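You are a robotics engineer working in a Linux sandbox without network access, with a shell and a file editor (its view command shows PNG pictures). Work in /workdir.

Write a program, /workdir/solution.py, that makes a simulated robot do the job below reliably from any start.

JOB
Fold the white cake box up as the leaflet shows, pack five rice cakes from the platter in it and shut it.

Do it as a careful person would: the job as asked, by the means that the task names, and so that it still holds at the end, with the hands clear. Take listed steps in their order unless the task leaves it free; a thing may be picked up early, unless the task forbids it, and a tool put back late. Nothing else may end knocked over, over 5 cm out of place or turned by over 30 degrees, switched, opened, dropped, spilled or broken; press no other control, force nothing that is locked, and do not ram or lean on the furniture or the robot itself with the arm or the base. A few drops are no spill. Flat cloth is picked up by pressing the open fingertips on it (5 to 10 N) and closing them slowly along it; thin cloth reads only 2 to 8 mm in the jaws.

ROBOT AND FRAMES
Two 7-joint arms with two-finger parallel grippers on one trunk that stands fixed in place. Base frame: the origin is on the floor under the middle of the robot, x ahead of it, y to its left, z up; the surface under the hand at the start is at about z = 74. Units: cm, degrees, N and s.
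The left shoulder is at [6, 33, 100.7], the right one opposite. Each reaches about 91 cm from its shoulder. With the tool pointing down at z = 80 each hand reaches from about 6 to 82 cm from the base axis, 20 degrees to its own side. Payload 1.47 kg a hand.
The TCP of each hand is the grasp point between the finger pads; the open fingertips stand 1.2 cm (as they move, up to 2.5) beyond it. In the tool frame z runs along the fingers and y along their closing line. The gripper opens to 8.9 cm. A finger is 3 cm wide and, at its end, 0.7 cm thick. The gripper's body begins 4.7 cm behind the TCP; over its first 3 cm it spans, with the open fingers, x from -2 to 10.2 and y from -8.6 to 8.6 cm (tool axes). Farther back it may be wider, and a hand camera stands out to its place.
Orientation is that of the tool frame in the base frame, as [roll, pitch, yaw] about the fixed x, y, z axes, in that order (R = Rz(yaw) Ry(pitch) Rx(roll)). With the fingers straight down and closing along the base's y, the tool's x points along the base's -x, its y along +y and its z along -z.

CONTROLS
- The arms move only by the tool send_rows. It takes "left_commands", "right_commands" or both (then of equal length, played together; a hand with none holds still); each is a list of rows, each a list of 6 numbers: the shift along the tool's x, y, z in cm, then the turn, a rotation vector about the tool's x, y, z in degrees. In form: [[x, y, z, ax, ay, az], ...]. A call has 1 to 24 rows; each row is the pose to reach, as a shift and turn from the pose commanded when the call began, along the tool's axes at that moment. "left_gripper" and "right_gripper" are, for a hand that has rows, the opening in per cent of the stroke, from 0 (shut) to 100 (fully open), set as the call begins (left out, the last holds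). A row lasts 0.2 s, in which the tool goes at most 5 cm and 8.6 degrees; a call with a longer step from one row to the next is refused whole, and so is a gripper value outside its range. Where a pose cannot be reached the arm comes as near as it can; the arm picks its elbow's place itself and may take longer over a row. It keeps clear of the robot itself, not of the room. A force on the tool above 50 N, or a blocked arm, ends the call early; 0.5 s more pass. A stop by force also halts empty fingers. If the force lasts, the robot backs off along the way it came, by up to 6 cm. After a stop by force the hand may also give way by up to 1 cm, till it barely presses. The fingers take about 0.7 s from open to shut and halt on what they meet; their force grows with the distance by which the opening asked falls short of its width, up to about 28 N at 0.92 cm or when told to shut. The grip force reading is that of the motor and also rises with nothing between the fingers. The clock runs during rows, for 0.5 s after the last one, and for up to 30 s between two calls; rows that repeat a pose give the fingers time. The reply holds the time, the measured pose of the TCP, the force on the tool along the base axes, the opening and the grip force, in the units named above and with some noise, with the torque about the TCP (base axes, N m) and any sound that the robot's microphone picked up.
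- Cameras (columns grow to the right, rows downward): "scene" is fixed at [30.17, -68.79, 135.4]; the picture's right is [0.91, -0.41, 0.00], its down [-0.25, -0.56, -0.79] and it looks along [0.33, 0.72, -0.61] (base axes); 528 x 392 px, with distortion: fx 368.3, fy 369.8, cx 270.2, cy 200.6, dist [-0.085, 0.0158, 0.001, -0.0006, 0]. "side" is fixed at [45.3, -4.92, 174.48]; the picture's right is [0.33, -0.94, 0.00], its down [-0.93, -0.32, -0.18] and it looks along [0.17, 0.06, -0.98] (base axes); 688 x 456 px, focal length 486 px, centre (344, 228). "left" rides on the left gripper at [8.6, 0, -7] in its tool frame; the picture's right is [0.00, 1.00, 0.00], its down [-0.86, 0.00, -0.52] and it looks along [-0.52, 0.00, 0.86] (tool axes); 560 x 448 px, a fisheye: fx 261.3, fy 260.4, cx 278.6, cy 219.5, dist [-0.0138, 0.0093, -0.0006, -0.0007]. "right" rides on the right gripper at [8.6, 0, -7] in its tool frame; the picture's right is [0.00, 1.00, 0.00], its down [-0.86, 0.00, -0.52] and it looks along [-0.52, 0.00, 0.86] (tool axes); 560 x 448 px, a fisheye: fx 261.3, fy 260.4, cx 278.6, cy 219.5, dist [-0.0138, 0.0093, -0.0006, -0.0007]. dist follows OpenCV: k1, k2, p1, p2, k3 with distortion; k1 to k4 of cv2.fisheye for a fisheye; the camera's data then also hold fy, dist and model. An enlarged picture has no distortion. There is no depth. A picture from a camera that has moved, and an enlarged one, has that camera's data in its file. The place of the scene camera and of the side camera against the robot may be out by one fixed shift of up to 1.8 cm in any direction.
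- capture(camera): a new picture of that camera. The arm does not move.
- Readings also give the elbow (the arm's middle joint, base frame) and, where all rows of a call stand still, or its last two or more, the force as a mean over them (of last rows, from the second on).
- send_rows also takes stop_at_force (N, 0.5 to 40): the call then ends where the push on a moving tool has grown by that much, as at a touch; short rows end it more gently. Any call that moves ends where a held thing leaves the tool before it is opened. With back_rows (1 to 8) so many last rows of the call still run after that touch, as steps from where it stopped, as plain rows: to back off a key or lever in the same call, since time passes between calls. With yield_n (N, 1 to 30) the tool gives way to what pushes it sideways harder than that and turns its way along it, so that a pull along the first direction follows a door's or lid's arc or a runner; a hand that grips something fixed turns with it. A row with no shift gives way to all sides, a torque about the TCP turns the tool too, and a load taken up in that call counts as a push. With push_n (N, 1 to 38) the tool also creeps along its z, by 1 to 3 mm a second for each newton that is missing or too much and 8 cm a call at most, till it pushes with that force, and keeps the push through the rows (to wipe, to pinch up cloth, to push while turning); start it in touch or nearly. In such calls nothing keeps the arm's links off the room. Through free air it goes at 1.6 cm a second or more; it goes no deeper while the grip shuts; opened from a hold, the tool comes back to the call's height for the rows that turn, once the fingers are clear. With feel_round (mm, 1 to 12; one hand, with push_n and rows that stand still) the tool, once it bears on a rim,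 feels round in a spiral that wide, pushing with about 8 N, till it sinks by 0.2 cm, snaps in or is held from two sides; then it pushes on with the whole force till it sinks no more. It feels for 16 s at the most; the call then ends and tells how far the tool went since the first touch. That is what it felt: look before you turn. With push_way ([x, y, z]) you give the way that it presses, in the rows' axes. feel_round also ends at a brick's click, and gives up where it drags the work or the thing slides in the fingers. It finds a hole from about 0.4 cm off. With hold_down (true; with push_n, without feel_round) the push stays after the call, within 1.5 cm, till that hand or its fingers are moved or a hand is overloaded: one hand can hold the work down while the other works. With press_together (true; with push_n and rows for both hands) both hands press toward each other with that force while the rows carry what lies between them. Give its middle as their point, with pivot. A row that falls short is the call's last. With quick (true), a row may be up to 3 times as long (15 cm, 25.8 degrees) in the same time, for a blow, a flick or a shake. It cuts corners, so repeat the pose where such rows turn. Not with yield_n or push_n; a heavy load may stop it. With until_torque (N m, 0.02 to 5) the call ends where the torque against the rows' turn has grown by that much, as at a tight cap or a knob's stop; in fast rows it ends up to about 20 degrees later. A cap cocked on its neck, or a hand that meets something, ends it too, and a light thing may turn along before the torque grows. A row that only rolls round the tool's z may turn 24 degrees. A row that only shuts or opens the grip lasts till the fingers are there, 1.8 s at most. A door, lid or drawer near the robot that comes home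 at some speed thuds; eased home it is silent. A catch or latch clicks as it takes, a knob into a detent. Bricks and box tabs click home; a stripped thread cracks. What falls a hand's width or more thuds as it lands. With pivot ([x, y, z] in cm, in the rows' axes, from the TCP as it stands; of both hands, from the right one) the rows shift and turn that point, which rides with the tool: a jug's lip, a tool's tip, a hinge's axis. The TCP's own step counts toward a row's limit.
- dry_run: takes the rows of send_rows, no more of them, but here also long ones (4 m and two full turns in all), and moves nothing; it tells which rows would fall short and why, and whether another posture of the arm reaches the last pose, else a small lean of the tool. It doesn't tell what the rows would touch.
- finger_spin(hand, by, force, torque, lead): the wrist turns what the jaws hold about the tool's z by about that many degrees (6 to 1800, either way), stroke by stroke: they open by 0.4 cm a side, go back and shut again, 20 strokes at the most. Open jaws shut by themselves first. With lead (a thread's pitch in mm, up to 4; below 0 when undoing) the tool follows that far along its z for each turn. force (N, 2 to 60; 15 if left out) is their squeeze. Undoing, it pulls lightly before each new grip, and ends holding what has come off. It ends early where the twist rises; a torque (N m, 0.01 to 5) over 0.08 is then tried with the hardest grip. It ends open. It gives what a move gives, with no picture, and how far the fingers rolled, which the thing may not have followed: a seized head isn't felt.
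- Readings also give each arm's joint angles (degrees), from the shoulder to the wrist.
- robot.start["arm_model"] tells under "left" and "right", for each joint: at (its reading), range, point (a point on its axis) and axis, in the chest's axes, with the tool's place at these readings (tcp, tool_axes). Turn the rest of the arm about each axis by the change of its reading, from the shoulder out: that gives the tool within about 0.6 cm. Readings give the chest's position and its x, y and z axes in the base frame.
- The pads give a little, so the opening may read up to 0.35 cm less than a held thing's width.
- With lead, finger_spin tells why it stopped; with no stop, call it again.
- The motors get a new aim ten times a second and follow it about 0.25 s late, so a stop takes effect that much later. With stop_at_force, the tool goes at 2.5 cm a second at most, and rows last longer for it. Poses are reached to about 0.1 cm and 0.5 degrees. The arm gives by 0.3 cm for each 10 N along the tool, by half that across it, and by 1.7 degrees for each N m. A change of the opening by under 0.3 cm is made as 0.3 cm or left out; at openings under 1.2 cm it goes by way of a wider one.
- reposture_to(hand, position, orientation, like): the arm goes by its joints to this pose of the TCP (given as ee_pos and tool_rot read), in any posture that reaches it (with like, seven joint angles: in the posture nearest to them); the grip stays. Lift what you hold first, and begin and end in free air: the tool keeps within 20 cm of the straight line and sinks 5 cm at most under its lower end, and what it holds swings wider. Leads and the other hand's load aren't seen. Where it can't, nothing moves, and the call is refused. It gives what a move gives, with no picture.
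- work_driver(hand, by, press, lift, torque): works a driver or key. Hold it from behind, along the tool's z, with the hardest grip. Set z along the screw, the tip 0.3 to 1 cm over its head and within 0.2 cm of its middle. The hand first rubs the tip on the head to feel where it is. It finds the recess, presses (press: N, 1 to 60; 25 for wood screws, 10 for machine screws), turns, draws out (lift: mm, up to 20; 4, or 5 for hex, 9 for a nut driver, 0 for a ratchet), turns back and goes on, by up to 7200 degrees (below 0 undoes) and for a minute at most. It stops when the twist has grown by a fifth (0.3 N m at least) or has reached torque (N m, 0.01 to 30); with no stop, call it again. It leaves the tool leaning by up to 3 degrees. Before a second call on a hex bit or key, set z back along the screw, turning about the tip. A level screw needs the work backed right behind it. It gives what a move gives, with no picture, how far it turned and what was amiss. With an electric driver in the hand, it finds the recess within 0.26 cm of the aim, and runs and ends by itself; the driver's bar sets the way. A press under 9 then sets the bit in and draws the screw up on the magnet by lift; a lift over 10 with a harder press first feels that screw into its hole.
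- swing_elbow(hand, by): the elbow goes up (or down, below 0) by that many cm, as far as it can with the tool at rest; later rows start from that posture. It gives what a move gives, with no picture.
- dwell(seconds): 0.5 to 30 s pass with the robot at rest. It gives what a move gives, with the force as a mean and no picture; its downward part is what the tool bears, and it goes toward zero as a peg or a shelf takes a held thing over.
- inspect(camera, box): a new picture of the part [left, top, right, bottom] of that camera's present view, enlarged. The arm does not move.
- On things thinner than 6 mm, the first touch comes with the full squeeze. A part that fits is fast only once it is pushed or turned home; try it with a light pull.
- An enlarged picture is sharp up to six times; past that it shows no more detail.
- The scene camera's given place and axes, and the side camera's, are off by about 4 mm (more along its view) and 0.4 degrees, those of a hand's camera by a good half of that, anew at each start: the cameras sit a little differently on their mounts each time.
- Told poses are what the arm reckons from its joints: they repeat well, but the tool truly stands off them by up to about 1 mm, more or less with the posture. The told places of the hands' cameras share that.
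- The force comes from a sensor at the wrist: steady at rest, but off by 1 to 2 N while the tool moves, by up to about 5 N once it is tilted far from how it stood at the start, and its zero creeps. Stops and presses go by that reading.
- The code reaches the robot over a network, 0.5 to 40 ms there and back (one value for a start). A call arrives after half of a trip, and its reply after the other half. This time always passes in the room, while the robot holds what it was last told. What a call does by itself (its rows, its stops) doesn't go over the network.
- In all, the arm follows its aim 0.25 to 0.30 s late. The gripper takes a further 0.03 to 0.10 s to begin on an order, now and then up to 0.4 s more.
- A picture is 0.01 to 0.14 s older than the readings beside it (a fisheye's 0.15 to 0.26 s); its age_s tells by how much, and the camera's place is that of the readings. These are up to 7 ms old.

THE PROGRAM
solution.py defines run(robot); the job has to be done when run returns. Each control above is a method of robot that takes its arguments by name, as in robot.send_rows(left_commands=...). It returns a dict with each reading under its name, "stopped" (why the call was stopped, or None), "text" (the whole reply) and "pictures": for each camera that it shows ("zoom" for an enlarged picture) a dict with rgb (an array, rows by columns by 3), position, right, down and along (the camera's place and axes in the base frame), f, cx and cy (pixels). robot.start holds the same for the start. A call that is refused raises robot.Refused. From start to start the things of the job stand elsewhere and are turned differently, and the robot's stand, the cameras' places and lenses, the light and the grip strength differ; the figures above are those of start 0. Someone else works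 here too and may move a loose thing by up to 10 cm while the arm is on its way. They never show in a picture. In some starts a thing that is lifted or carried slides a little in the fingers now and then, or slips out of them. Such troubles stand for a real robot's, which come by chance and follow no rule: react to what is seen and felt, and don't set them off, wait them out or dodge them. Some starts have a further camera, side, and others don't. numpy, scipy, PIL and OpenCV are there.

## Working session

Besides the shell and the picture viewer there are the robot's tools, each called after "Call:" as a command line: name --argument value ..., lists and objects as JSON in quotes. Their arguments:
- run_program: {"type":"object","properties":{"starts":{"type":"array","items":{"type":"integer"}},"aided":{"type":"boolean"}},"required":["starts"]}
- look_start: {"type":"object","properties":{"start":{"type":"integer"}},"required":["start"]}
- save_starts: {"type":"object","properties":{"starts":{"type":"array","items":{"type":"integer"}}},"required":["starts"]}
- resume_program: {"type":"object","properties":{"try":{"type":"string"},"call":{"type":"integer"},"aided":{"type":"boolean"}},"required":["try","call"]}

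Start 0 reads:
clock: 0.0
left_ee_pos: [48.58, 30.6, 101.43]
left_tool_rot: [180.0, 0.1, 179.9]
left_wrist_force: [0.0, 0.0, 0.0]
left_ft_torque: [0.0, 0.0, 0.0]
left_gripper_width: 8.87
left_grasp_force: 0.0
left_joint angles: [29.8, -10.8, -24.6, 119.6, -4.8, 70.2, -172.8]
left_elbow: [6.4, 35.28, 130.4]
right_ee_pos: [48.95, -9.77, 102.41]
right_tool_rot: [-180.0, 0.0, -180.0]
right_wrist_force: [0.0, 0.0, 0.0]
right_ft_torque: [0.0, 0.0, 0.0]
right_gripper_width: 8.87
right_grasp_force: 0.0
right_joint angles: [16.1, 2.0, 12.6, 105.2, -0.4, 72.8, -151.2]
right_elbow: [11.62, -30.21, 129.79]
chest position: [-0.0, 0.01, 100.69]
chest axes: [[1.0, 0.0004, 0.0], [-0.0004, 1.0, 0.0], [0.0, 0.0, 1.0]]
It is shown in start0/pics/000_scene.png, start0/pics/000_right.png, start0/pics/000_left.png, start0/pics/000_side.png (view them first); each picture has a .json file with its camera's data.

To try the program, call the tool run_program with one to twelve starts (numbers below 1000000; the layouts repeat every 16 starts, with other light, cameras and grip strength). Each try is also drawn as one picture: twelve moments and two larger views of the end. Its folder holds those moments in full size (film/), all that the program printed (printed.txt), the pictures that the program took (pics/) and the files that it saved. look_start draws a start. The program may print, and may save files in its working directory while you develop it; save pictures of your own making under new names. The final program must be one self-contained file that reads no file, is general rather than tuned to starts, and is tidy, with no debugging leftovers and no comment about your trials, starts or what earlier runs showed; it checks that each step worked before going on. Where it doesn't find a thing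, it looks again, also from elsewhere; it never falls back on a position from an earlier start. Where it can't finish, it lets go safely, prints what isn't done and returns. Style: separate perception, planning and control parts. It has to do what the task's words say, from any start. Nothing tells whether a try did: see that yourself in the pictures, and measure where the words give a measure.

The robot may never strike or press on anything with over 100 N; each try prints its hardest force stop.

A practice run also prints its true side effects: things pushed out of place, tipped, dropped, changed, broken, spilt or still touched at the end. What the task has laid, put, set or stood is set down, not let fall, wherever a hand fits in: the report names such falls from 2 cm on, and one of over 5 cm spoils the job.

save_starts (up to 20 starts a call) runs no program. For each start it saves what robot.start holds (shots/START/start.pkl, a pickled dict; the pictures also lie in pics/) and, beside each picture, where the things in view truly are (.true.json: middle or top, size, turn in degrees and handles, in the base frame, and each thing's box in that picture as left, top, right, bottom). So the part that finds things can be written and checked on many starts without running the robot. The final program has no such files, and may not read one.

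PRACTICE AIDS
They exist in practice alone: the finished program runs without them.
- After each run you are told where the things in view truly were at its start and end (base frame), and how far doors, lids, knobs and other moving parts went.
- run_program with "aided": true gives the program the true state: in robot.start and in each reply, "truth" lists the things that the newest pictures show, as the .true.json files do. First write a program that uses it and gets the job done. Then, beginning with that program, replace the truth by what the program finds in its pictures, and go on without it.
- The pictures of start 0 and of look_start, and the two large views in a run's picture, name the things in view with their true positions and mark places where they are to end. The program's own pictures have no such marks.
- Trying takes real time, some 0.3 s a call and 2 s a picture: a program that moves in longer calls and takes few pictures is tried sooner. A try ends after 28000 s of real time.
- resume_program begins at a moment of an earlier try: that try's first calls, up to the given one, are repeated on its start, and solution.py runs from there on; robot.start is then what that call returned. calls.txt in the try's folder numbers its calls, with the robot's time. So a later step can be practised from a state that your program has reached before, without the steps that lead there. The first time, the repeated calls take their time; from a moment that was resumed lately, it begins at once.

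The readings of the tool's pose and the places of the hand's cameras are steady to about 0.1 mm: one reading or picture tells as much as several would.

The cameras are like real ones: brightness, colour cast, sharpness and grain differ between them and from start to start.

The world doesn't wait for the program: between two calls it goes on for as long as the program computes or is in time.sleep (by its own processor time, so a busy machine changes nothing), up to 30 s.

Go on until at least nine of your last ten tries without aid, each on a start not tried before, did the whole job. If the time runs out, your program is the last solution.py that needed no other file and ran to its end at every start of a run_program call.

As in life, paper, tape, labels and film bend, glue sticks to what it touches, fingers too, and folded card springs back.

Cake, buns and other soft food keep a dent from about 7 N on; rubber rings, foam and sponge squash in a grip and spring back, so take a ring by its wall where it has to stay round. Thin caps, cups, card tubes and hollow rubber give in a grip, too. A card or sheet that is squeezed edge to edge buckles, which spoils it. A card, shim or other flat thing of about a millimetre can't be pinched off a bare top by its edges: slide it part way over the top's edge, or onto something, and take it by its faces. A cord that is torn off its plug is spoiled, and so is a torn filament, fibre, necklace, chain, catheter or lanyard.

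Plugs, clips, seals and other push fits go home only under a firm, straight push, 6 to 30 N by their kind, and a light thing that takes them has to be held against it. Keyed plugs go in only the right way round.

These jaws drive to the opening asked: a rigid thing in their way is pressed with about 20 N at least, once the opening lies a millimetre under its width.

```bash
cd /workdir && ls -laR . | head -60 && cat start0/pics/*.json; nproc; free -g; python3 -V
```

```text
.:
total 16
drwxr-xr-x  4 agent agent 4096 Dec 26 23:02 .
drwxr-xr-x 22 root  root  4096 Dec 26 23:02 ..
drwxr-xr-x  2 agent agent 4096 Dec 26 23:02 pics
drwxr-xr-x  3 agent agent 4096 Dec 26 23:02 start0

./pics:
total 8
drwxr-xr-x 2 agent agent 4096 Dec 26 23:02 .
drwxr-xr-x 4 agent agent 4096 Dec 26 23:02 ..

./start0:
total 12
drwxr-xr-x 3 agent agent 4096 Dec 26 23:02 .
drwxr-xr-x 4 agent agent 4096 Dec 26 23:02 ..
drwxr-xr-x 2 agent agent 4096 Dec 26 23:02 pics

./start0/pics:
total 1476
drwxr-xr-x 2 agent agent   4096 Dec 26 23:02 .
drwxr-xr-x 3 agent agent   4096 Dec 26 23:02 ..
-rw-r--r-- 1 agent agent    269 Jan  1  1970 000_left.json
-rw-r--r-- 1 agent agent 358535 Jan  1  1970 000_left.png
-rw-r--r-- 1 agent agent    270 Jan  1  1970 000_right.json
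-rw-r--r-- 1 agent agent 346824 Jan  1  1970 000_right.png
-rw-r--r-- 1 agent agent    272 Jan  1  1970 000_scene.json
-rw-r--r-- 1 agent agent 297795 Jan  1  1970 000_scene.png
-rw-r--r-- 1 agent agent    192 Jan  1  1970 000_side.json
-rw-r--r-- 1 agent agent 477829 Jan  1  1970 000_side.png
{"position": [39.96, 30.67, 108.36], "right": [0.0017, 1.0, 0.0018], "down": [0.855, -0.0024, 0.5186], "along": [0.5186, 0.0007, -0.855], "f": 261.3, "cx": 278.6, "cy": 219.5, "fy": 260.4, "dist": [-0.0138, 0.0093, -0.0006, -0.0007], "model": "fisheye", "age_s": 0.214}{"position": [40.43, -9.69, 109.5], "right": [0.0006, 1.0, 0.0008], "down": [0.8558, -0.0009, 0.5172], "along": [0.5172, 0.0004, -0.8558], "f": 261.3, "cx": 278.6, "cy": 219.5, "fy": 260.4, "dist": [-0.0138, 0.0093, -0.0006, -0.0007], "model": "fisheye", "age_s": 0.205}{"position": [30.17, -68.79, 135.4], "right": [0.9116, -0.411, 0.0], "down": [-0.2512, -0.5571, -0.7915], "along": [0.3253, 0.7216, -0.6111], "f": 368.3, "cx": 270.2, "cy": 200.6, "fy": 369.8, "dist": [-0.085, 0.0158, 0.001, -0.0006, 0], "model": "radial", "age_s": 0.021}{"position": [45.3, -4.92, 174.48], "right": [0.329, -0.9443, 0.0], "down": [-0.9296, -0.3238, -0.1762], "along": [0.1664, 0.058, -0.9844], "f": 486.3, "cx": 344.0, "cy": 228.0, "age_s": 0.02}2
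               total        used        free      shared  buff/cache   available
Mem:               3           0           3           0           0           3
Swap:              0           0           0
Python 3.13.15
```

View /workdir/start0/pics/000_scene.png

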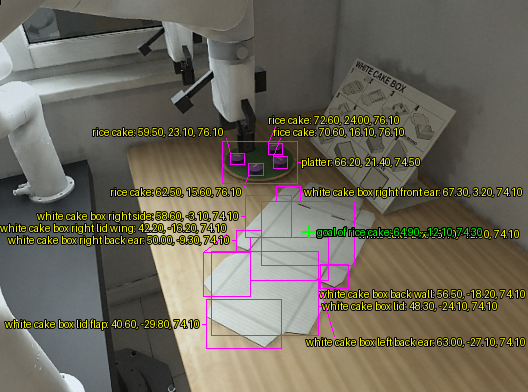

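View /workdir/start0/pics/000_right.png

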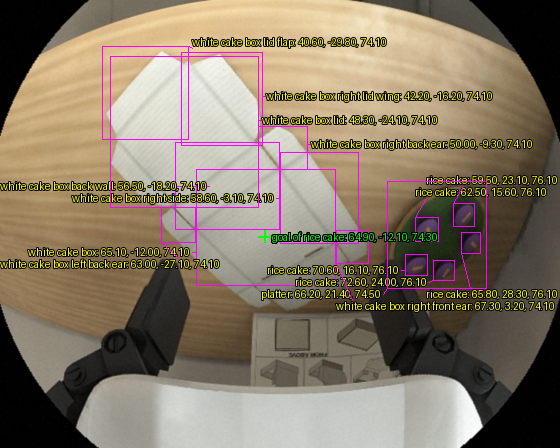

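View /workdir/start0/pics/000_left.png

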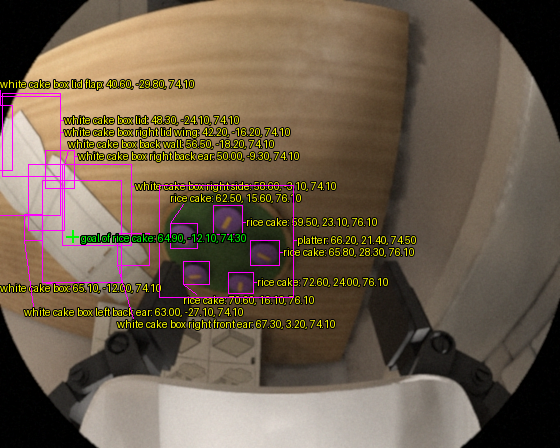

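View /workdir/start0/pics/000_side.png

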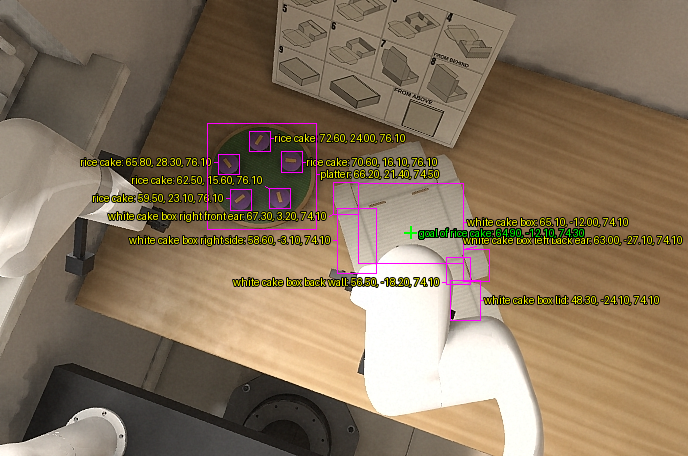

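Call:
save_starts --starts '[0,1,2,3,4,5,6,7,8,9,10,11,12,13,14,15]'

```text
shots/0: start.pkl, pics/000_scene.true.json, pics/000_right.true.json, pics/000_left.true.json, pics/000_side.true.json
shots/1: start.pkl, pics/000_scene.true.json, pics/000_right.true.json, pics/000_left.true.json, pics/000_side.true.json
shots/2: start.pkl, pics/000_scene.true.json, pics/000_right.true.json, pics/000_left.true.json, pics/000_side.true.json
shots/3: start.pkl, pics/000_scene.true.json, pics/000_right.true.json, pics/000_left.true.json, pics/000_side.true.json
shots/4: start.pkl, pics/000_scene.true.json, pics/000_right.true.json, pics/000_left.true.json, pics/000_side.true.json
shots/5: start.pkl, pics/000_scene.true.json, pics/000_right.true.json, pics/000_left.true.json, pics/000_side.true.json
shots/6: start.pkl, pics/000_scene.true.json, pics/000_right.true.json, pics/000_left.true.json, pics/000_side.true.json
shots/7: start.pkl, pics/000_scene.true.json, pics/000_right.true.json, pics/000_left.true.json, pics/000_side.true.json
shots/8: start.pkl, pics/000_scene.true.json, pics/000_right.true.json, pics/000_left.true.json, pics/000_side.true.json
shots/9: start.pkl, pics/000_scene.true.json, pics/000_right.true.json, pics/000_left.true.json, pics/000_side.true.json
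shots/10: start.pkl, pics/000_scene.true.json, pics/000_right.true.json, pics/000_left.true.json, pics/000_side.true.json
shots/11: start.pkl, pics/000_scene.true.json, pics/000_right.true.json, pics/000_left.true.json, pics/000_side.true.json
shots/12: start.pkl, pics/000_scene.true.json, pics/000_right.true.json, pics/000_left.true.json, pics/000_side.true.json
shots/13: start.pkl, pics/000_scene.true.json, pics/000_right.true.json, pics/000_left.true.json, pics/000_side.true.json
shots/14: start.pkl, pics/000_scene.true.json, pics/000_right.true.json, pics/000_left.true.json, pics/000_side.true.json
shots/15: start.pkl, pics/000_scene.true.json, pics/000_right.true.json, pics/000_left.true.json, pics/000_side.true.json
```

```bash
cd /workdir && cat > solution.py <<'E'
import numpy as np
from PIL import Image
def run(robot):
    s=robot.start
    print({k:v for k,v in s.items() if k not in('pictures',)})
    print([m for m in dir(robot)])
    r=robot.inspect(camera='scene',box=[310,50,470,220])
    print(r['text'])
    r=robot.inspect(camera='scene',box=[340,55,420,135])
    r=robot.inspect(camera='scene',box=[380,70,460,150])
    r=robot.inspect(camera='scene',box=[315,100,395,180])
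    r=robot.inspect(camera='scene',box=[360,120,440,200])
    r=robot.inspect(camera='side',box=[265,0,520,155])
    r=robot.inspect(camera='scene',box=[190,170,390,360])
E
```

```text
(no output)
```

Call:
run_program --starts '[0]' --aided true

```text
start 0: the program ran to its end; ended at 0 s after 7 calls; force stops 0; side effects: none; picture: runs/002_start0/film.png
truly, at the start (base frame, cm): white cake box middle [65.1, -12.0, 74.1], turned 126.0 degrees; rice cake middle [62.5, 15.6, 76.1], turned -145.0 degrees; white cake box inside top [64.9, -12.1, 74.3], turned 126.0 degrees; rice cake middle [70.6, 16.1, 76.1], turned -78.0 degrees; rice cake middle [59.5, 23.1, 76.1], turned 148.0 degrees; rice cake middle [72.6, 24.0, 76.1], turned -11.0 degrees; rice cake middle [65.8, 28.3, 76.1], turned 56.0 degrees; white cake box right back ear middle [50.0, -9.3, 74.1], turned to 0.0 degrees (shut 90.0, open 0.0); white cake box right lid wing middle [42.2, -16.2, 74.1], turned to 0.0 degrees (shut 90.0, open 0.0); white cake box back wall middle [56.5, -18.2, 74.1], turned to -0.0 degrees (shut 90.0, open 0.0); white cake box right side middle [58.6, -3.1, 74.1], turned to -0.0 degrees (shut 90.0, open 0.0); white cake box lid middle [48.3, -24.1, 74.1], turned to 0.0 degrees (shut 90.0, open 0.0); platter middle [66.2, 21.4, 74.5], turned -32.0 degrees; white cake box lid flap middle [40.6, -29.8, 74.1], turned to 0.0 degrees (shut 90.0, open 0.0); white cake box left back ear middle [63.0, -27.1, 74.1], turned to 0.0 degrees (shut 90.0, open 0.0); white cake box right front ear middle [67.3, 3.2, 74.1], turned to -0.0 degrees (shut 90.0, open 0.0)
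truly, at the end (base frame, cm): white cake box middle [65.1, -12.0, 74.1], turned 126.0 degrees; rice cake middle [62.5, 15.6, 76.1], turned -145.0 degrees; white cake box inside top [64.9, -12.1, 74.3], turned 126.0 degrees; rice cake middle [70.6, 16.1, 76.1], turned -78.0 degrees; rice cake middle [59.5, 23.1, 76.1], turned 148.0 degrees; rice cake middle [72.6, 24.0, 76.1], turned -11.0 degrees; rice cake middle [65.8, 28.3, 76.1], turned 56.0 degrees; white cake box right back ear middle [50.0, -9.3, 74.1], turned to 0.0 degrees (shut 90.0, open 0.0); white cake box right lid wing middle [42.2, -16.2, 74.1], turned to 0.0 degrees (shut 90.0, open 0.0); white cake box back wall middle [56.5, -18.2, 74.1], turned to -0.0 degrees (shut 90.0, open 0.0); white cake box right side middle [58.6, -3.1, 74.1], turned to -0.0 degrees (shut 90.0, open 0.0); white cake box lid middle [48.3, -24.1, 74.1], turned to 0.0 degrees (shut 90.0, open 0.0); platter middle [66.2, 21.4, 74.5], turned -32.0 degrees; white cake box lid flap middle [40.6, -29.8, 74.1], turned to 0.0 degrees (shut 90.0, open 0.0); white cake box left back ear middle [63.0, -27.1, 74.1], turned to 0.0 degrees (shut 90.0, open 0.0); white cake box right front ear middle [67.3, 3.2, 74.1], turned to -0.0 degrees (shut 90.0, open 0.0)
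truly, parts that move: white cake box right back ear turns from 90 (shut) to 0 (open) degrees: 0 at the start, 0 to 0 on the way, 0 at the end; white cake box right lid wing turns from 90 (shut) to 0 (open) degrees: 0 at the start, 0 to 0 on the way, 0 at the end; white cake box back wall turns from 90 (shut) to 0 (open) degrees: -0 at the start, -0 to -0 on the way, -0 at the end; white cake box right side turns from 90 (shut) to 0 (open) degrees: -0 at the start, -0 to -0 on the way, -0 at the end; white cake box lid turns from 90 (shut) to 0 (open) degrees: 0 at the start, 0 to 0 on the way, 0 at the end; white cake box lid flap turns from 90 (shut) to 0 (open) degrees: 0 at the start, 0 to 0 on the way, 0 at the end; white cake box left back ear turns from 90 (shut) to 0 (open) degrees: 0 at the start, 0 to 0 on the way, 0 at the end; white cake box right front ear turns from 90 (shut) to 0 (open) degrees: -0 at the start, -0 to -0 on the way, -0 at the end
], 'moves': 'turns', 'axis': [-0.59, 0.81, 0.0], 'pivot': [42.2, -28.6, 74.1], 'now': 0.0, 'shut_open': [90.0, 0.0]}, {'name': 'white cake box left back ear', 'centre': [63.0, -27.1, 74.1], 'handles': [[60.8, -27.6, 74.1]], 'moves': 'turns', 'axis': [-0.59, 0.81, 0.0], 'pivot': [65.2, -25.6, 74.1], 'now': 0.0, 'shut_open': [90.0, 0.0]}, {'name': 'white cake box right front ear', 'centre': [67.3, 3.2, 74.1], 'handles': [[69.4, 4.2, 74.1]], 'moves': 'turns', 'axis': [0.59, -0.81, 0.0], 'pivot': [64.9, 1.6, 74.1], 'now': -0.0, 'shut_open': [90.0, 0.0]}], 'arm_model': {'left': {'at': [29.82, -10.8, -24.57, 119.62, -4.81, 70.21, -172.82], 'range': [[-175.0, 175.0], [-116.0, 118.0], [-175.0, 175.0], [-3.0, 181.0], [-175.0, 175.0], [-95.0, 178.0], [-175.0, 175.0]], 'point': [[6.0, 33.0, 0.0], [6.0, 33.0, 0.0], [1.24, 35.73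, 28.78], [6.39, 35.29, 29.68], [41.04, 31.53, 25.39], [41.04, 31.53, 25.39], [48.59, 30.58, 15.7]], 'axis': [[0.0, 0.0, -1.0], [0.4973, 0.8676, 0.0], [0.1626, -0.0932, -0.9823], [0.098, 0.9921, -0.0779], [-0.9339, 0.1187, 0.3374], [0.1264, 0.992, 0.001], [-0.0014, -0.0008, 1.0]], 'slides': [False, False, False, False, False, False, False], 'tcp': [48.61, 30.59, 0.72], 'tool_axes': [[-1.0, 0.0014, -0.0014], [0.0014, 1.0, 0.0008], [0.0014, 0.0008, -1.0]]}, 'right': {'at': [16.05, 1.99, 12.55, 105.23, -0.44, 72.84, -151.23], 'range': [[-175.0, 175.0], [-116.0, 118.0], [-175.0, 175.0], [-3.0, 181.0], [-175.0, 175.0], [-95.0, 178.0], [-175.0, 175.0]], 'point': [[6.0, -33.0, 0.0], [6.0, -33.0, 0.0], [6.98, -32.72, 29.28], [11.58, -30.21, 29.1], [42.31, -13.43, 26.4], [42.31, -13.43, 26.4], [48.97, -9.78, 16.7]], 'axis': [[0.0, 0.0, 1.0], [-0.2765, 0.961, 0.0], [0.0333, 0.0096, 0.9994], [-0.4787, 0.878, 0.0075], [0.8378, 0.4593, -0.2951], [-0.4807, 0.8769, 0.0001], [-0.0002, 0.0, -1.0]], 'slides': [False, False, False, False, False, False, False], 'tcp': [48.97, -9.77, 1.72], 'tool_axes': [[-1.0, 0.0006, 0.0002], [0.0006, 1.0, 0.0], [-0.0002, 0.0, -1.0]]}}}
['Refused', '__class__', '__delattr__', '__dict__', '__dir__', '__doc__', '__eq__', '__firstlineno__', '__format__', '__ge__', '__getattr__', '__getattribute__', '__getstate__', '__gt__', '__hash__', '__init__', '__init_subclass__', '__le__', '__lt__', '__module__', '__ne__', '__new__', '__reduce__', '__reduce_ex__', '__repr__', '__setattr__', '__sizeof__', '__static_attributes__', '__str__', '__subclasshook__', '__weakref__', '_answer', '_n', 'start']
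2.23 times; it has an f, cx and cy of its own
```

```bash
cd /workdir && ls -R runs | head -50; cat runs/002_start0/calls.txt; python3 -c "
import json
for t in json.load(open('shots/0/pics/000_right.true.json')): print(t)
"; python3 -c "
import pickle
s=pickle.load(open('shots/0/start.pkl','rb'))
print(s.keys())
print(s['text'])
"
```

```text
runs:
002_start0

runs/002_start0:
calls.txt
film
film.png
pics
printed.txt
solution.py

runs/002_start0/film:
00_0s.png
01_0s.png
02_0s.png
03_0s.png
04_0s.png
05_0s.png
06_0s.png
07_0s.png
08_0s.png
09_0s.png
10_0s.png
11_0s.png

runs/002_start0/pics:
000_left.json
000_left.png
000_right.json
000_right.png
000_scene.json
000_scene.png
000_side.json
000_side.png
001_zoom.json
001_zoom.png
002_zoom.json
002_zoom.png
003_zoom.json
003_zoom.png
004_zoom.json
004_zoom.png
005_zoom.json
005_zoom.png
006_zoom.json
006_zoom.png
007_zoom.json
007_zoom.png
1 0.0 s inspect
2 0.1 s inspect
3 0.1 s inspect
4 0.1 s inspect
5 0.1 s inspect
6 0.1 s inspect
7 0.1 s inspect
time_s
things
dict_keys(['stopped', 'text', 'clock', 'left_ee_pos', 'left_tool_rot', 'left_wrist_force', 'left_ft_torque', 'left_gripper_width', 'left_grasp_force', 'left_joint angles', 'left_elbow', 'right_ee_pos', 'right_tool_rot', 'right_wrist_force', 'right_ft_torque', 'right_gripper_width', 'right_grasp_force', 'right_joint angles', 'right_elbow', 'chest position', 'chest axes', 'pictures', 'arm_model'])
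clock: 0.0
left_ee_pos: [48.58, 30.6, 101.43]
left_tool_rot: [180.0, 0.1, 179.9]
left_wrist_force: [0.0, 0.0, 0.0]
left_ft_torque: [0.0, 0.0, 0.0]
left_gripper_width: 8.87
left_grasp_force: 0.0
left_joint angles: [29.8, -10.8, -24.6, 119.6, -4.8, 70.2, -172.8]
left_elbow: [6.4, 35.28, 130.4]
right_ee_pos: [48.95, -9.77, 102.41]
right_tool_rot: [-180.0, 0.0, -180.0]
right_wrist_force: [0.0, 0.0, 0.0]
right_ft_torque: [0.0, 0.0, 0.0]
right_gripper_width: 8.87
right_grasp_force: 0.0
right_joint angles: [16.1, 2.0, 12.6, 105.2, -0.4, 72.8, -151.2]
right_elbow: [11.62, -30.21, 129.79]
chest position: [-0.0, 0.01, 100.69]
chest axes: [[1.0, 0.0004, 0.0], [-0.0004, 1.0, 0.0], [0.0, 0.0, 1.0]]
```

View /workdir/runs/002_start0/pics/001_zoom.png

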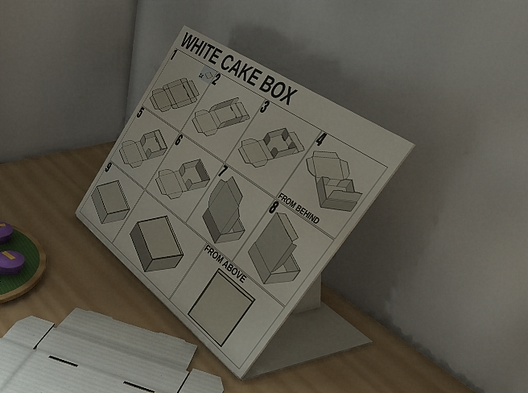

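View /workdir/runs/002_start0/pics/006_zoom.png

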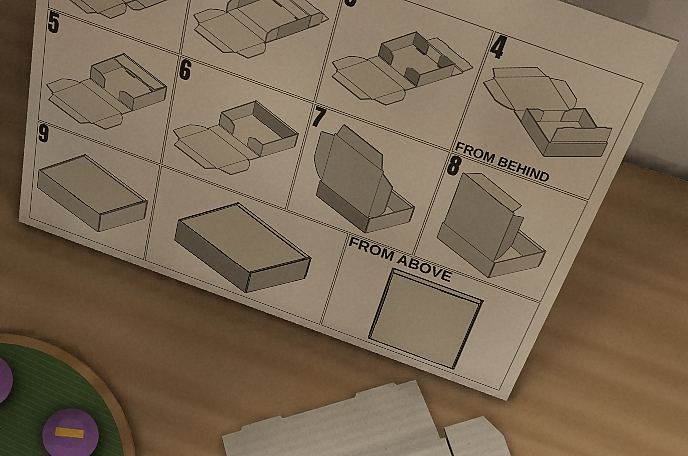

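View /workdir/runs/002_start0/pics/007_zoom.png

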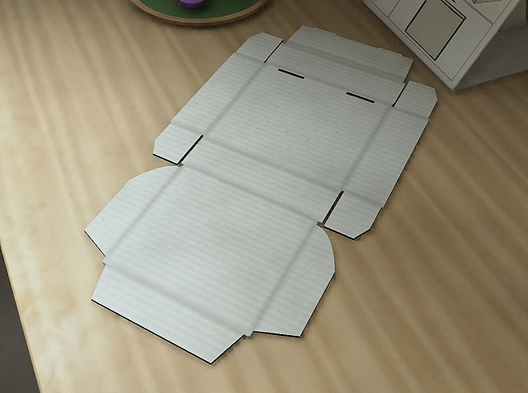

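```bash
cd /workdir && python3 -c "
import json
for t in json.load(open('shots/0/pics/000_right.true.json'))['things']: print(t)
"
```

```text
{'name': 'white cake box', 'centre': [65.1, -12.0, 74.1], 'size': [17.3, 16.3, 0.3], 'yaw': 126.0, 'tilt': 0, 'foot_top_z': [74.0, 74.3], 'box': [196, 169, 335, 285]}
{'name': 'rice cake', 'centre': [62.5, 15.6, 76.1], 'size': [4.4, 4.4, 2.2], 'yaw': -145.0, 'tilt': 0, 'foot_top_z': [75.0, 77.1], 'box': [415, 217, 438, 241]}
{'name': 'white cake box inside', 'top': [64.9, -12.1, 74.3], 'size': [14.6, 12.6], 'yaw': 126.0}
{'name': 'rice cake', 'centre': [70.6, 16.1, 76.1], 'size': [4.4, 4.4, 2.2], 'yaw': -78.0, 'tilt': 0, 'foot_top_z': [75.0, 77.1], 'box': [405, 254, 427, 275]}
{'name': 'rice cake', 'centre': [59.5, 23.1, 76.1], 'size': [4.4, 4.4, 2.2], 'yaw': 148.0, 'tilt': 0, 'foot_top_z': [75.0, 77.1], 'box': [453, 203, 474, 226]}
{'name': 'rice cake', 'centre': [72.6, 24.0, 76.1], 'size': [4.4, 4.4, 2.2], 'yaw': -11.0, 'tilt': 0, 'foot_top_z': [75.0, 77.1], 'box': [433, 260, 454, 280]}
{'name': 'rice cake', 'centre': [65.8, 28.3, 76.1], 'size': [4.4, 4.4, 2.2], 'yaw': 56.0, 'tilt': 0, 'foot_top_z': [75.0, 77.1], 'box': [461, 232, 480, 253]}
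{'name': 'white cake box right back ear', 'centre': [50.0, -9.3, 74.1], 'handles': [[48.6, -10.8, 74.1]], 'moves': 'turns', 'axis': [-0.59, 0.81, 0.0], 'pivot': [52.2, -7.6, 74.1], 'now': 0.0, 'shut_open': [90.0, 0.0], 'box': [258, 126, 307, 169]}
{'name': 'white cake box right lid wing', 'centre': [42.2, -16.2, 74.1], 'handles': [[40.5, -15.7, 74.1]], 'moves': 'turns', 'axis': [0.81, 0.59, 0.0], 'pivot': [43.5, -17.5, 74.1], 'now': 0.0, 'shut_open': [90.0, 0.0], 'box': [181, 52, 262, 145]}
{'name': 'white cake box back wall', 'centre': [56.5, -18.2, 74.1], 'moves': 'turns', 'axis': [-0.59, 0.81, 0.0], 'pivot': [58.4, -16.8, 74.1], 'now': -0.0, 'shut_open': [90.0, 0.0], 'box': [175, 142, 279, 229]}
{'name': 'white cake box right side', 'centre': [58.6, -3.1, 74.1], 'moves': 'turns', 'axis': [0.81, 0.59, 0.0], 'pivot': [60.0, -5.0, 74.1], 'now': -0.0, 'shut_open': [90.0, 0.0], 'box': [280, 152, 358, 243]}
{'name': 'white cake box lid', 'centre': [48.3, -24.1, 74.1], 'moves': 'turns', 'axis': [-0.59, 0.81, 0.0], 'pivot': [54.6, -19.6, 74.1], 'now': 0.0, 'shut_open': [90.0, 0.0], 'box': [110, 56, 258, 207]}
{'name': 'platter', 'centre': [66.2, 21.4, 74.5], 'size': [23.0, 23.0, 1.0], 'yaw': -32.0, 'tilt': 0, 'foot_top_z': [74.0, 75.0], 'box': [387, 181, 486, 288]}
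{'name': 'white cake box lid flap', 'centre': [40.6, -29.8, 74.1], 'handles': [[39.6, -30.5, 74.1]], 'moves': 'turns', 'axis': [-0.59, 0.81, 0.0], 'pivot': [42.2, -28.6, 74.1], 'now': 0.0, 'shut_open': [90.0, 0.0], 'box': [102, 46, 188, 139]}
{'name': 'white cake box left back ear', 'centre': [63.0, -27.1, 74.1], 'handles': [[60.8, -27.6, 74.1]], 'moves': 'turns', 'axis': [-0.59, 0.81, 0.0], 'pivot': [65.2, -25.6, 74.1], 'now': 0.0, 'shut_open': [90.0, 0.0], 'box': [161, 207, 195, 242]}
{'name': 'white cake box right front ear', 'centre': [67.3, 3.2, 74.1], 'handles': [[69.4, 4.2, 74.1]], 'moves': 'turns', 'axis': [0.59, -0.81, 0.0], 'pivot': [64.9, 1.6, 74.1], 'now': -0.0, 'shut_open': [90.0, 0.0], 'box': [336, 230, 368, 263]}
```

```bash
cd /workdir && cat > sheet.py <<'E'
import pickle, json, numpy as np
from PIL import Image, ImageDraw
for cam in ['scene','side','right']:
    ims=[]
    for i in range(16):
        s=pickle.load(open(f'shots/{i}/start.pkl','rb'))
        if cam in s['pictures']:
            im=Image.fromarray(s['pictures'][cam]['rgb']).resize((480,356))
        else: im=Image.new('RGB',(480,356))
        ImageDraw.Draw(im).text((5,5),str(i),fill=(255,0,0))
        ims.append(np.array(im))
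    Image.fromarray(np.vstack([np.hstack(ims[k*4:k*4+4]) for k in range(4)])).save(f'pics/sheet_{cam}.png')
for i in range(16):
    s=pickle.load(open(f'shots/{i}/start.pkl','rb'))
    T={}
    for cam in s['pictures']:
        for t in json.load(open(f'shots/{i}/pics/000_{cam}.true.json'))['things']:
            T[(t['name'],tuple(t.get('centre',[])))]=t
    b=[t for t in T.values() if t['name']=='white cake box']
    p=[t for t in T.values() if t['name']=='platter']
    c=[t for t in T.values() if t['name']=='rice cake']
    print(i,[(x['centre'],x['size'],x['yaw']) for x in b],[(x['centre'],x['size']) for x in p],len(c),c[0]['size'],s['left_ee_pos'],s['right_ee_pos'],list(s['pictures']), s['pictures']['scene']['position'], set(t['name'] for t in T.values() if 'cake' not in t['name']))
E
python3 sheet.py
```

```text
0 [([65.1, -12.0, 74.1], [17.3, 16.3, 0.3], 126.0)] [([66.2, 21.4, 74.5], [23.0, 23.0, 1.0])] 5 [4.4, 4.4, 2.2] [48.58, 30.6, 101.43] [48.95, -9.77, 102.41] ['scene', 'right', 'left', 'side'] [ 30.17 -68.79 135.4 ] {'platter'}
1 [([42.2, -11.7, 74.1], [17.3, 16.3, 0.3], -101.0)] [([41.9, 23.5, 74.5], [23.0, 23.0, 1.0])] 5 [4.4, 4.4, 2.2] [40.48, 34.81, 105.63] [38.69, -5.87, 107.55] ['scene', 'right', 'left', 'side'] [ 28.46 -70.74 137.86] {'platter'}
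2 [([42.6, 0.2, 74.1], [17.3, 16.3, 0.3], -85.0)] [] 5 [4.4, 4.4, 2.2] [40.07, 41.63, 107.05] [46.24, -1.21, 100.21] ['scene', 'right', 'left', 'side'] [ 41.86 -46.97 144.74] set()
3 [([60.0, -8.1, 74.1], [17.3, 16.3, 0.3], 156.0)] [([46.8, 23.5, 74.5], [23.0, 23.0, 1.0])] 5 [4.4, 4.4, 2.2] [49.17, 39.27, 105.26] [46.13, -3.87, 99.72] ['scene', 'right', 'left', 'side'] [ 21.42 -65.93 145.42] {'platter'}
4 [([49.0, -1.0, 74.1], [17.3, 16.3, 0.3], -125.0)] [([49.1, 32.2, 74.5], [23.0, 23.0, 1.0])] 5 [4.4, 4.4, 2.2] [41.42, 38.28, 103.37] [46.27, 0.42, 104.92] ['scene', 'right', 'left', 'side'] [ 23.39 -55.06 148.49] {'platter'}
5 [([46.6, -9.8, 74.1], [17.3, 16.3, 0.3], -116.0)] [([44.9, 27.6, 74.5], [23.0, 23.0, 1.0])] 5 [4.4, 4.4, 2.2] [43.36, 42.84, 99.37] [46.22, -1.57, 97.94] ['scene', 'right', 'left', 'side'] [ 21.81 -67.86 145.81] {'platter'}
6 [([53.5, -12.7, 74.1], [17.3, 16.3, 0.3], 116.0)] [] 5 [4.4, 4.4, 2.2] [43.91, 35.51, 102.59] [37.87, -9.63, 106.51] ['scene', 'right', 'left', 'side'] [ 43.13 -59.98 159.44] set()
7 [([56.7, -8.0, 74.1], [17.3, 16.3, 0.3], -169.0)] [([54.0, 22.3, 74.5], [23.0, 23.0, 1.0])] 5 [4.4, 4.4, 2.2] [44.21, 32.12, 98.16] [38.22, -8.6, 107.49] ['scene', 'right', 'left', 'side'] [ 34.19 -56.13 161.23] {'platter'}
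8 [([60.7, -8.7, 74.1], [17.3, 16.3, 0.3], -156.0)] [([58.5, 36.2, 74.5], [23.0, 23.0, 1.0])] 5 [4.4, 4.4, 2.2] [40.57, 38.0, 107.54] [38.99, -3.32, 104.92] ['scene', 'right', 'left', 'side'] [ 22.23 -63.47 152.35] {'platter'}
9 [([40.9, -18.9, 74.1], [17.3, 16.3, 0.3], 170.0)] [([48.1, 22.5, 74.5], [23.0, 23.0, 1.0])] 5 [4.4, 4.4, 2.2] [43.3, 31.23, 103.75] [45.89, -6.15, 101.81] ['scene', 'right', 'left', 'side'] [ 20.31 -75.02 152.25] {'platter'}
10 [([53.0, 7.4, 74.1], [17.3, 16.3, 0.3], 122.0)] [] 5 [4.4, 4.4, 2.2] [36.83, 54.1, 106.49] [46.25, 1.79, 102.32] ['scene', 'right', 'left', 'side'] [ 64.73 -42.95 152.84] set()
11 [([54.3, -5.7, 74.1], [17.3, 16.3, 0.3], 158.0)] [([48.9, 28.5, 74.5], [23.0, 23.0, 1.0])] 5 [4.4, 4.4, 2.2] [42.75, 31.94, 101.5] [46.12, -4.24, 104.44] ['scene', 'right', 'left', 'side'] [ 81.37  34.89 160.99] {'platter'}
12 [([41.0, -10.8, 74.1], [17.3, 16.3, 0.3], -117.0)] [([44.7, 24.2, 74.5], [23.0, 23.0, 1.0])] 5 [4.4, 4.4, 2.2] [43.16, 39.45, 99.88] [46.02, -5.14, 98.91] ['scene', 'right', 'left', 'side'] [ 79.42 -47.54 159.2 ] {'platter'}
13 [([50.3, -14.0, 74.1], [17.3, 16.3, 0.3], -126.0)] [([42.8, 30.5, 74.5], [23.0, 23.0, 1.0])] 5 [4.4, 4.4, 2.2] [48.35, 41.69, 101.1] [45.76, -6.86, 100.78] ['scene', 'right', 'left', 'side'] [   6.52 -107.68  158.52] {'platter'}
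14 [([58.2, -13.3, 74.1], [17.3, 16.3, 0.3], -109.0)] [([55.1, 25.7, 74.5], [23.0, 23.0, 1.0])] 5 [4.4, 4.4, 2.2] [44.09, 27.13, 103.83] [45.12, -10.41, 104.77] ['scene', 'right', 'left', 'side'] [ 13.18 -66.67 137.53] {'platter'}
15 [([37.2, -17.7, 74.1], [17.3, 16.3, 0.3], -60.0)] [] 5 [4.4, 4.4, 2.2] [47.71, 37.83, 108.25] [45.08, -10.34, 102.06] ['scene', 'right', 'left', 'side'] [ 75.25 -45.46 161.26] set()
```

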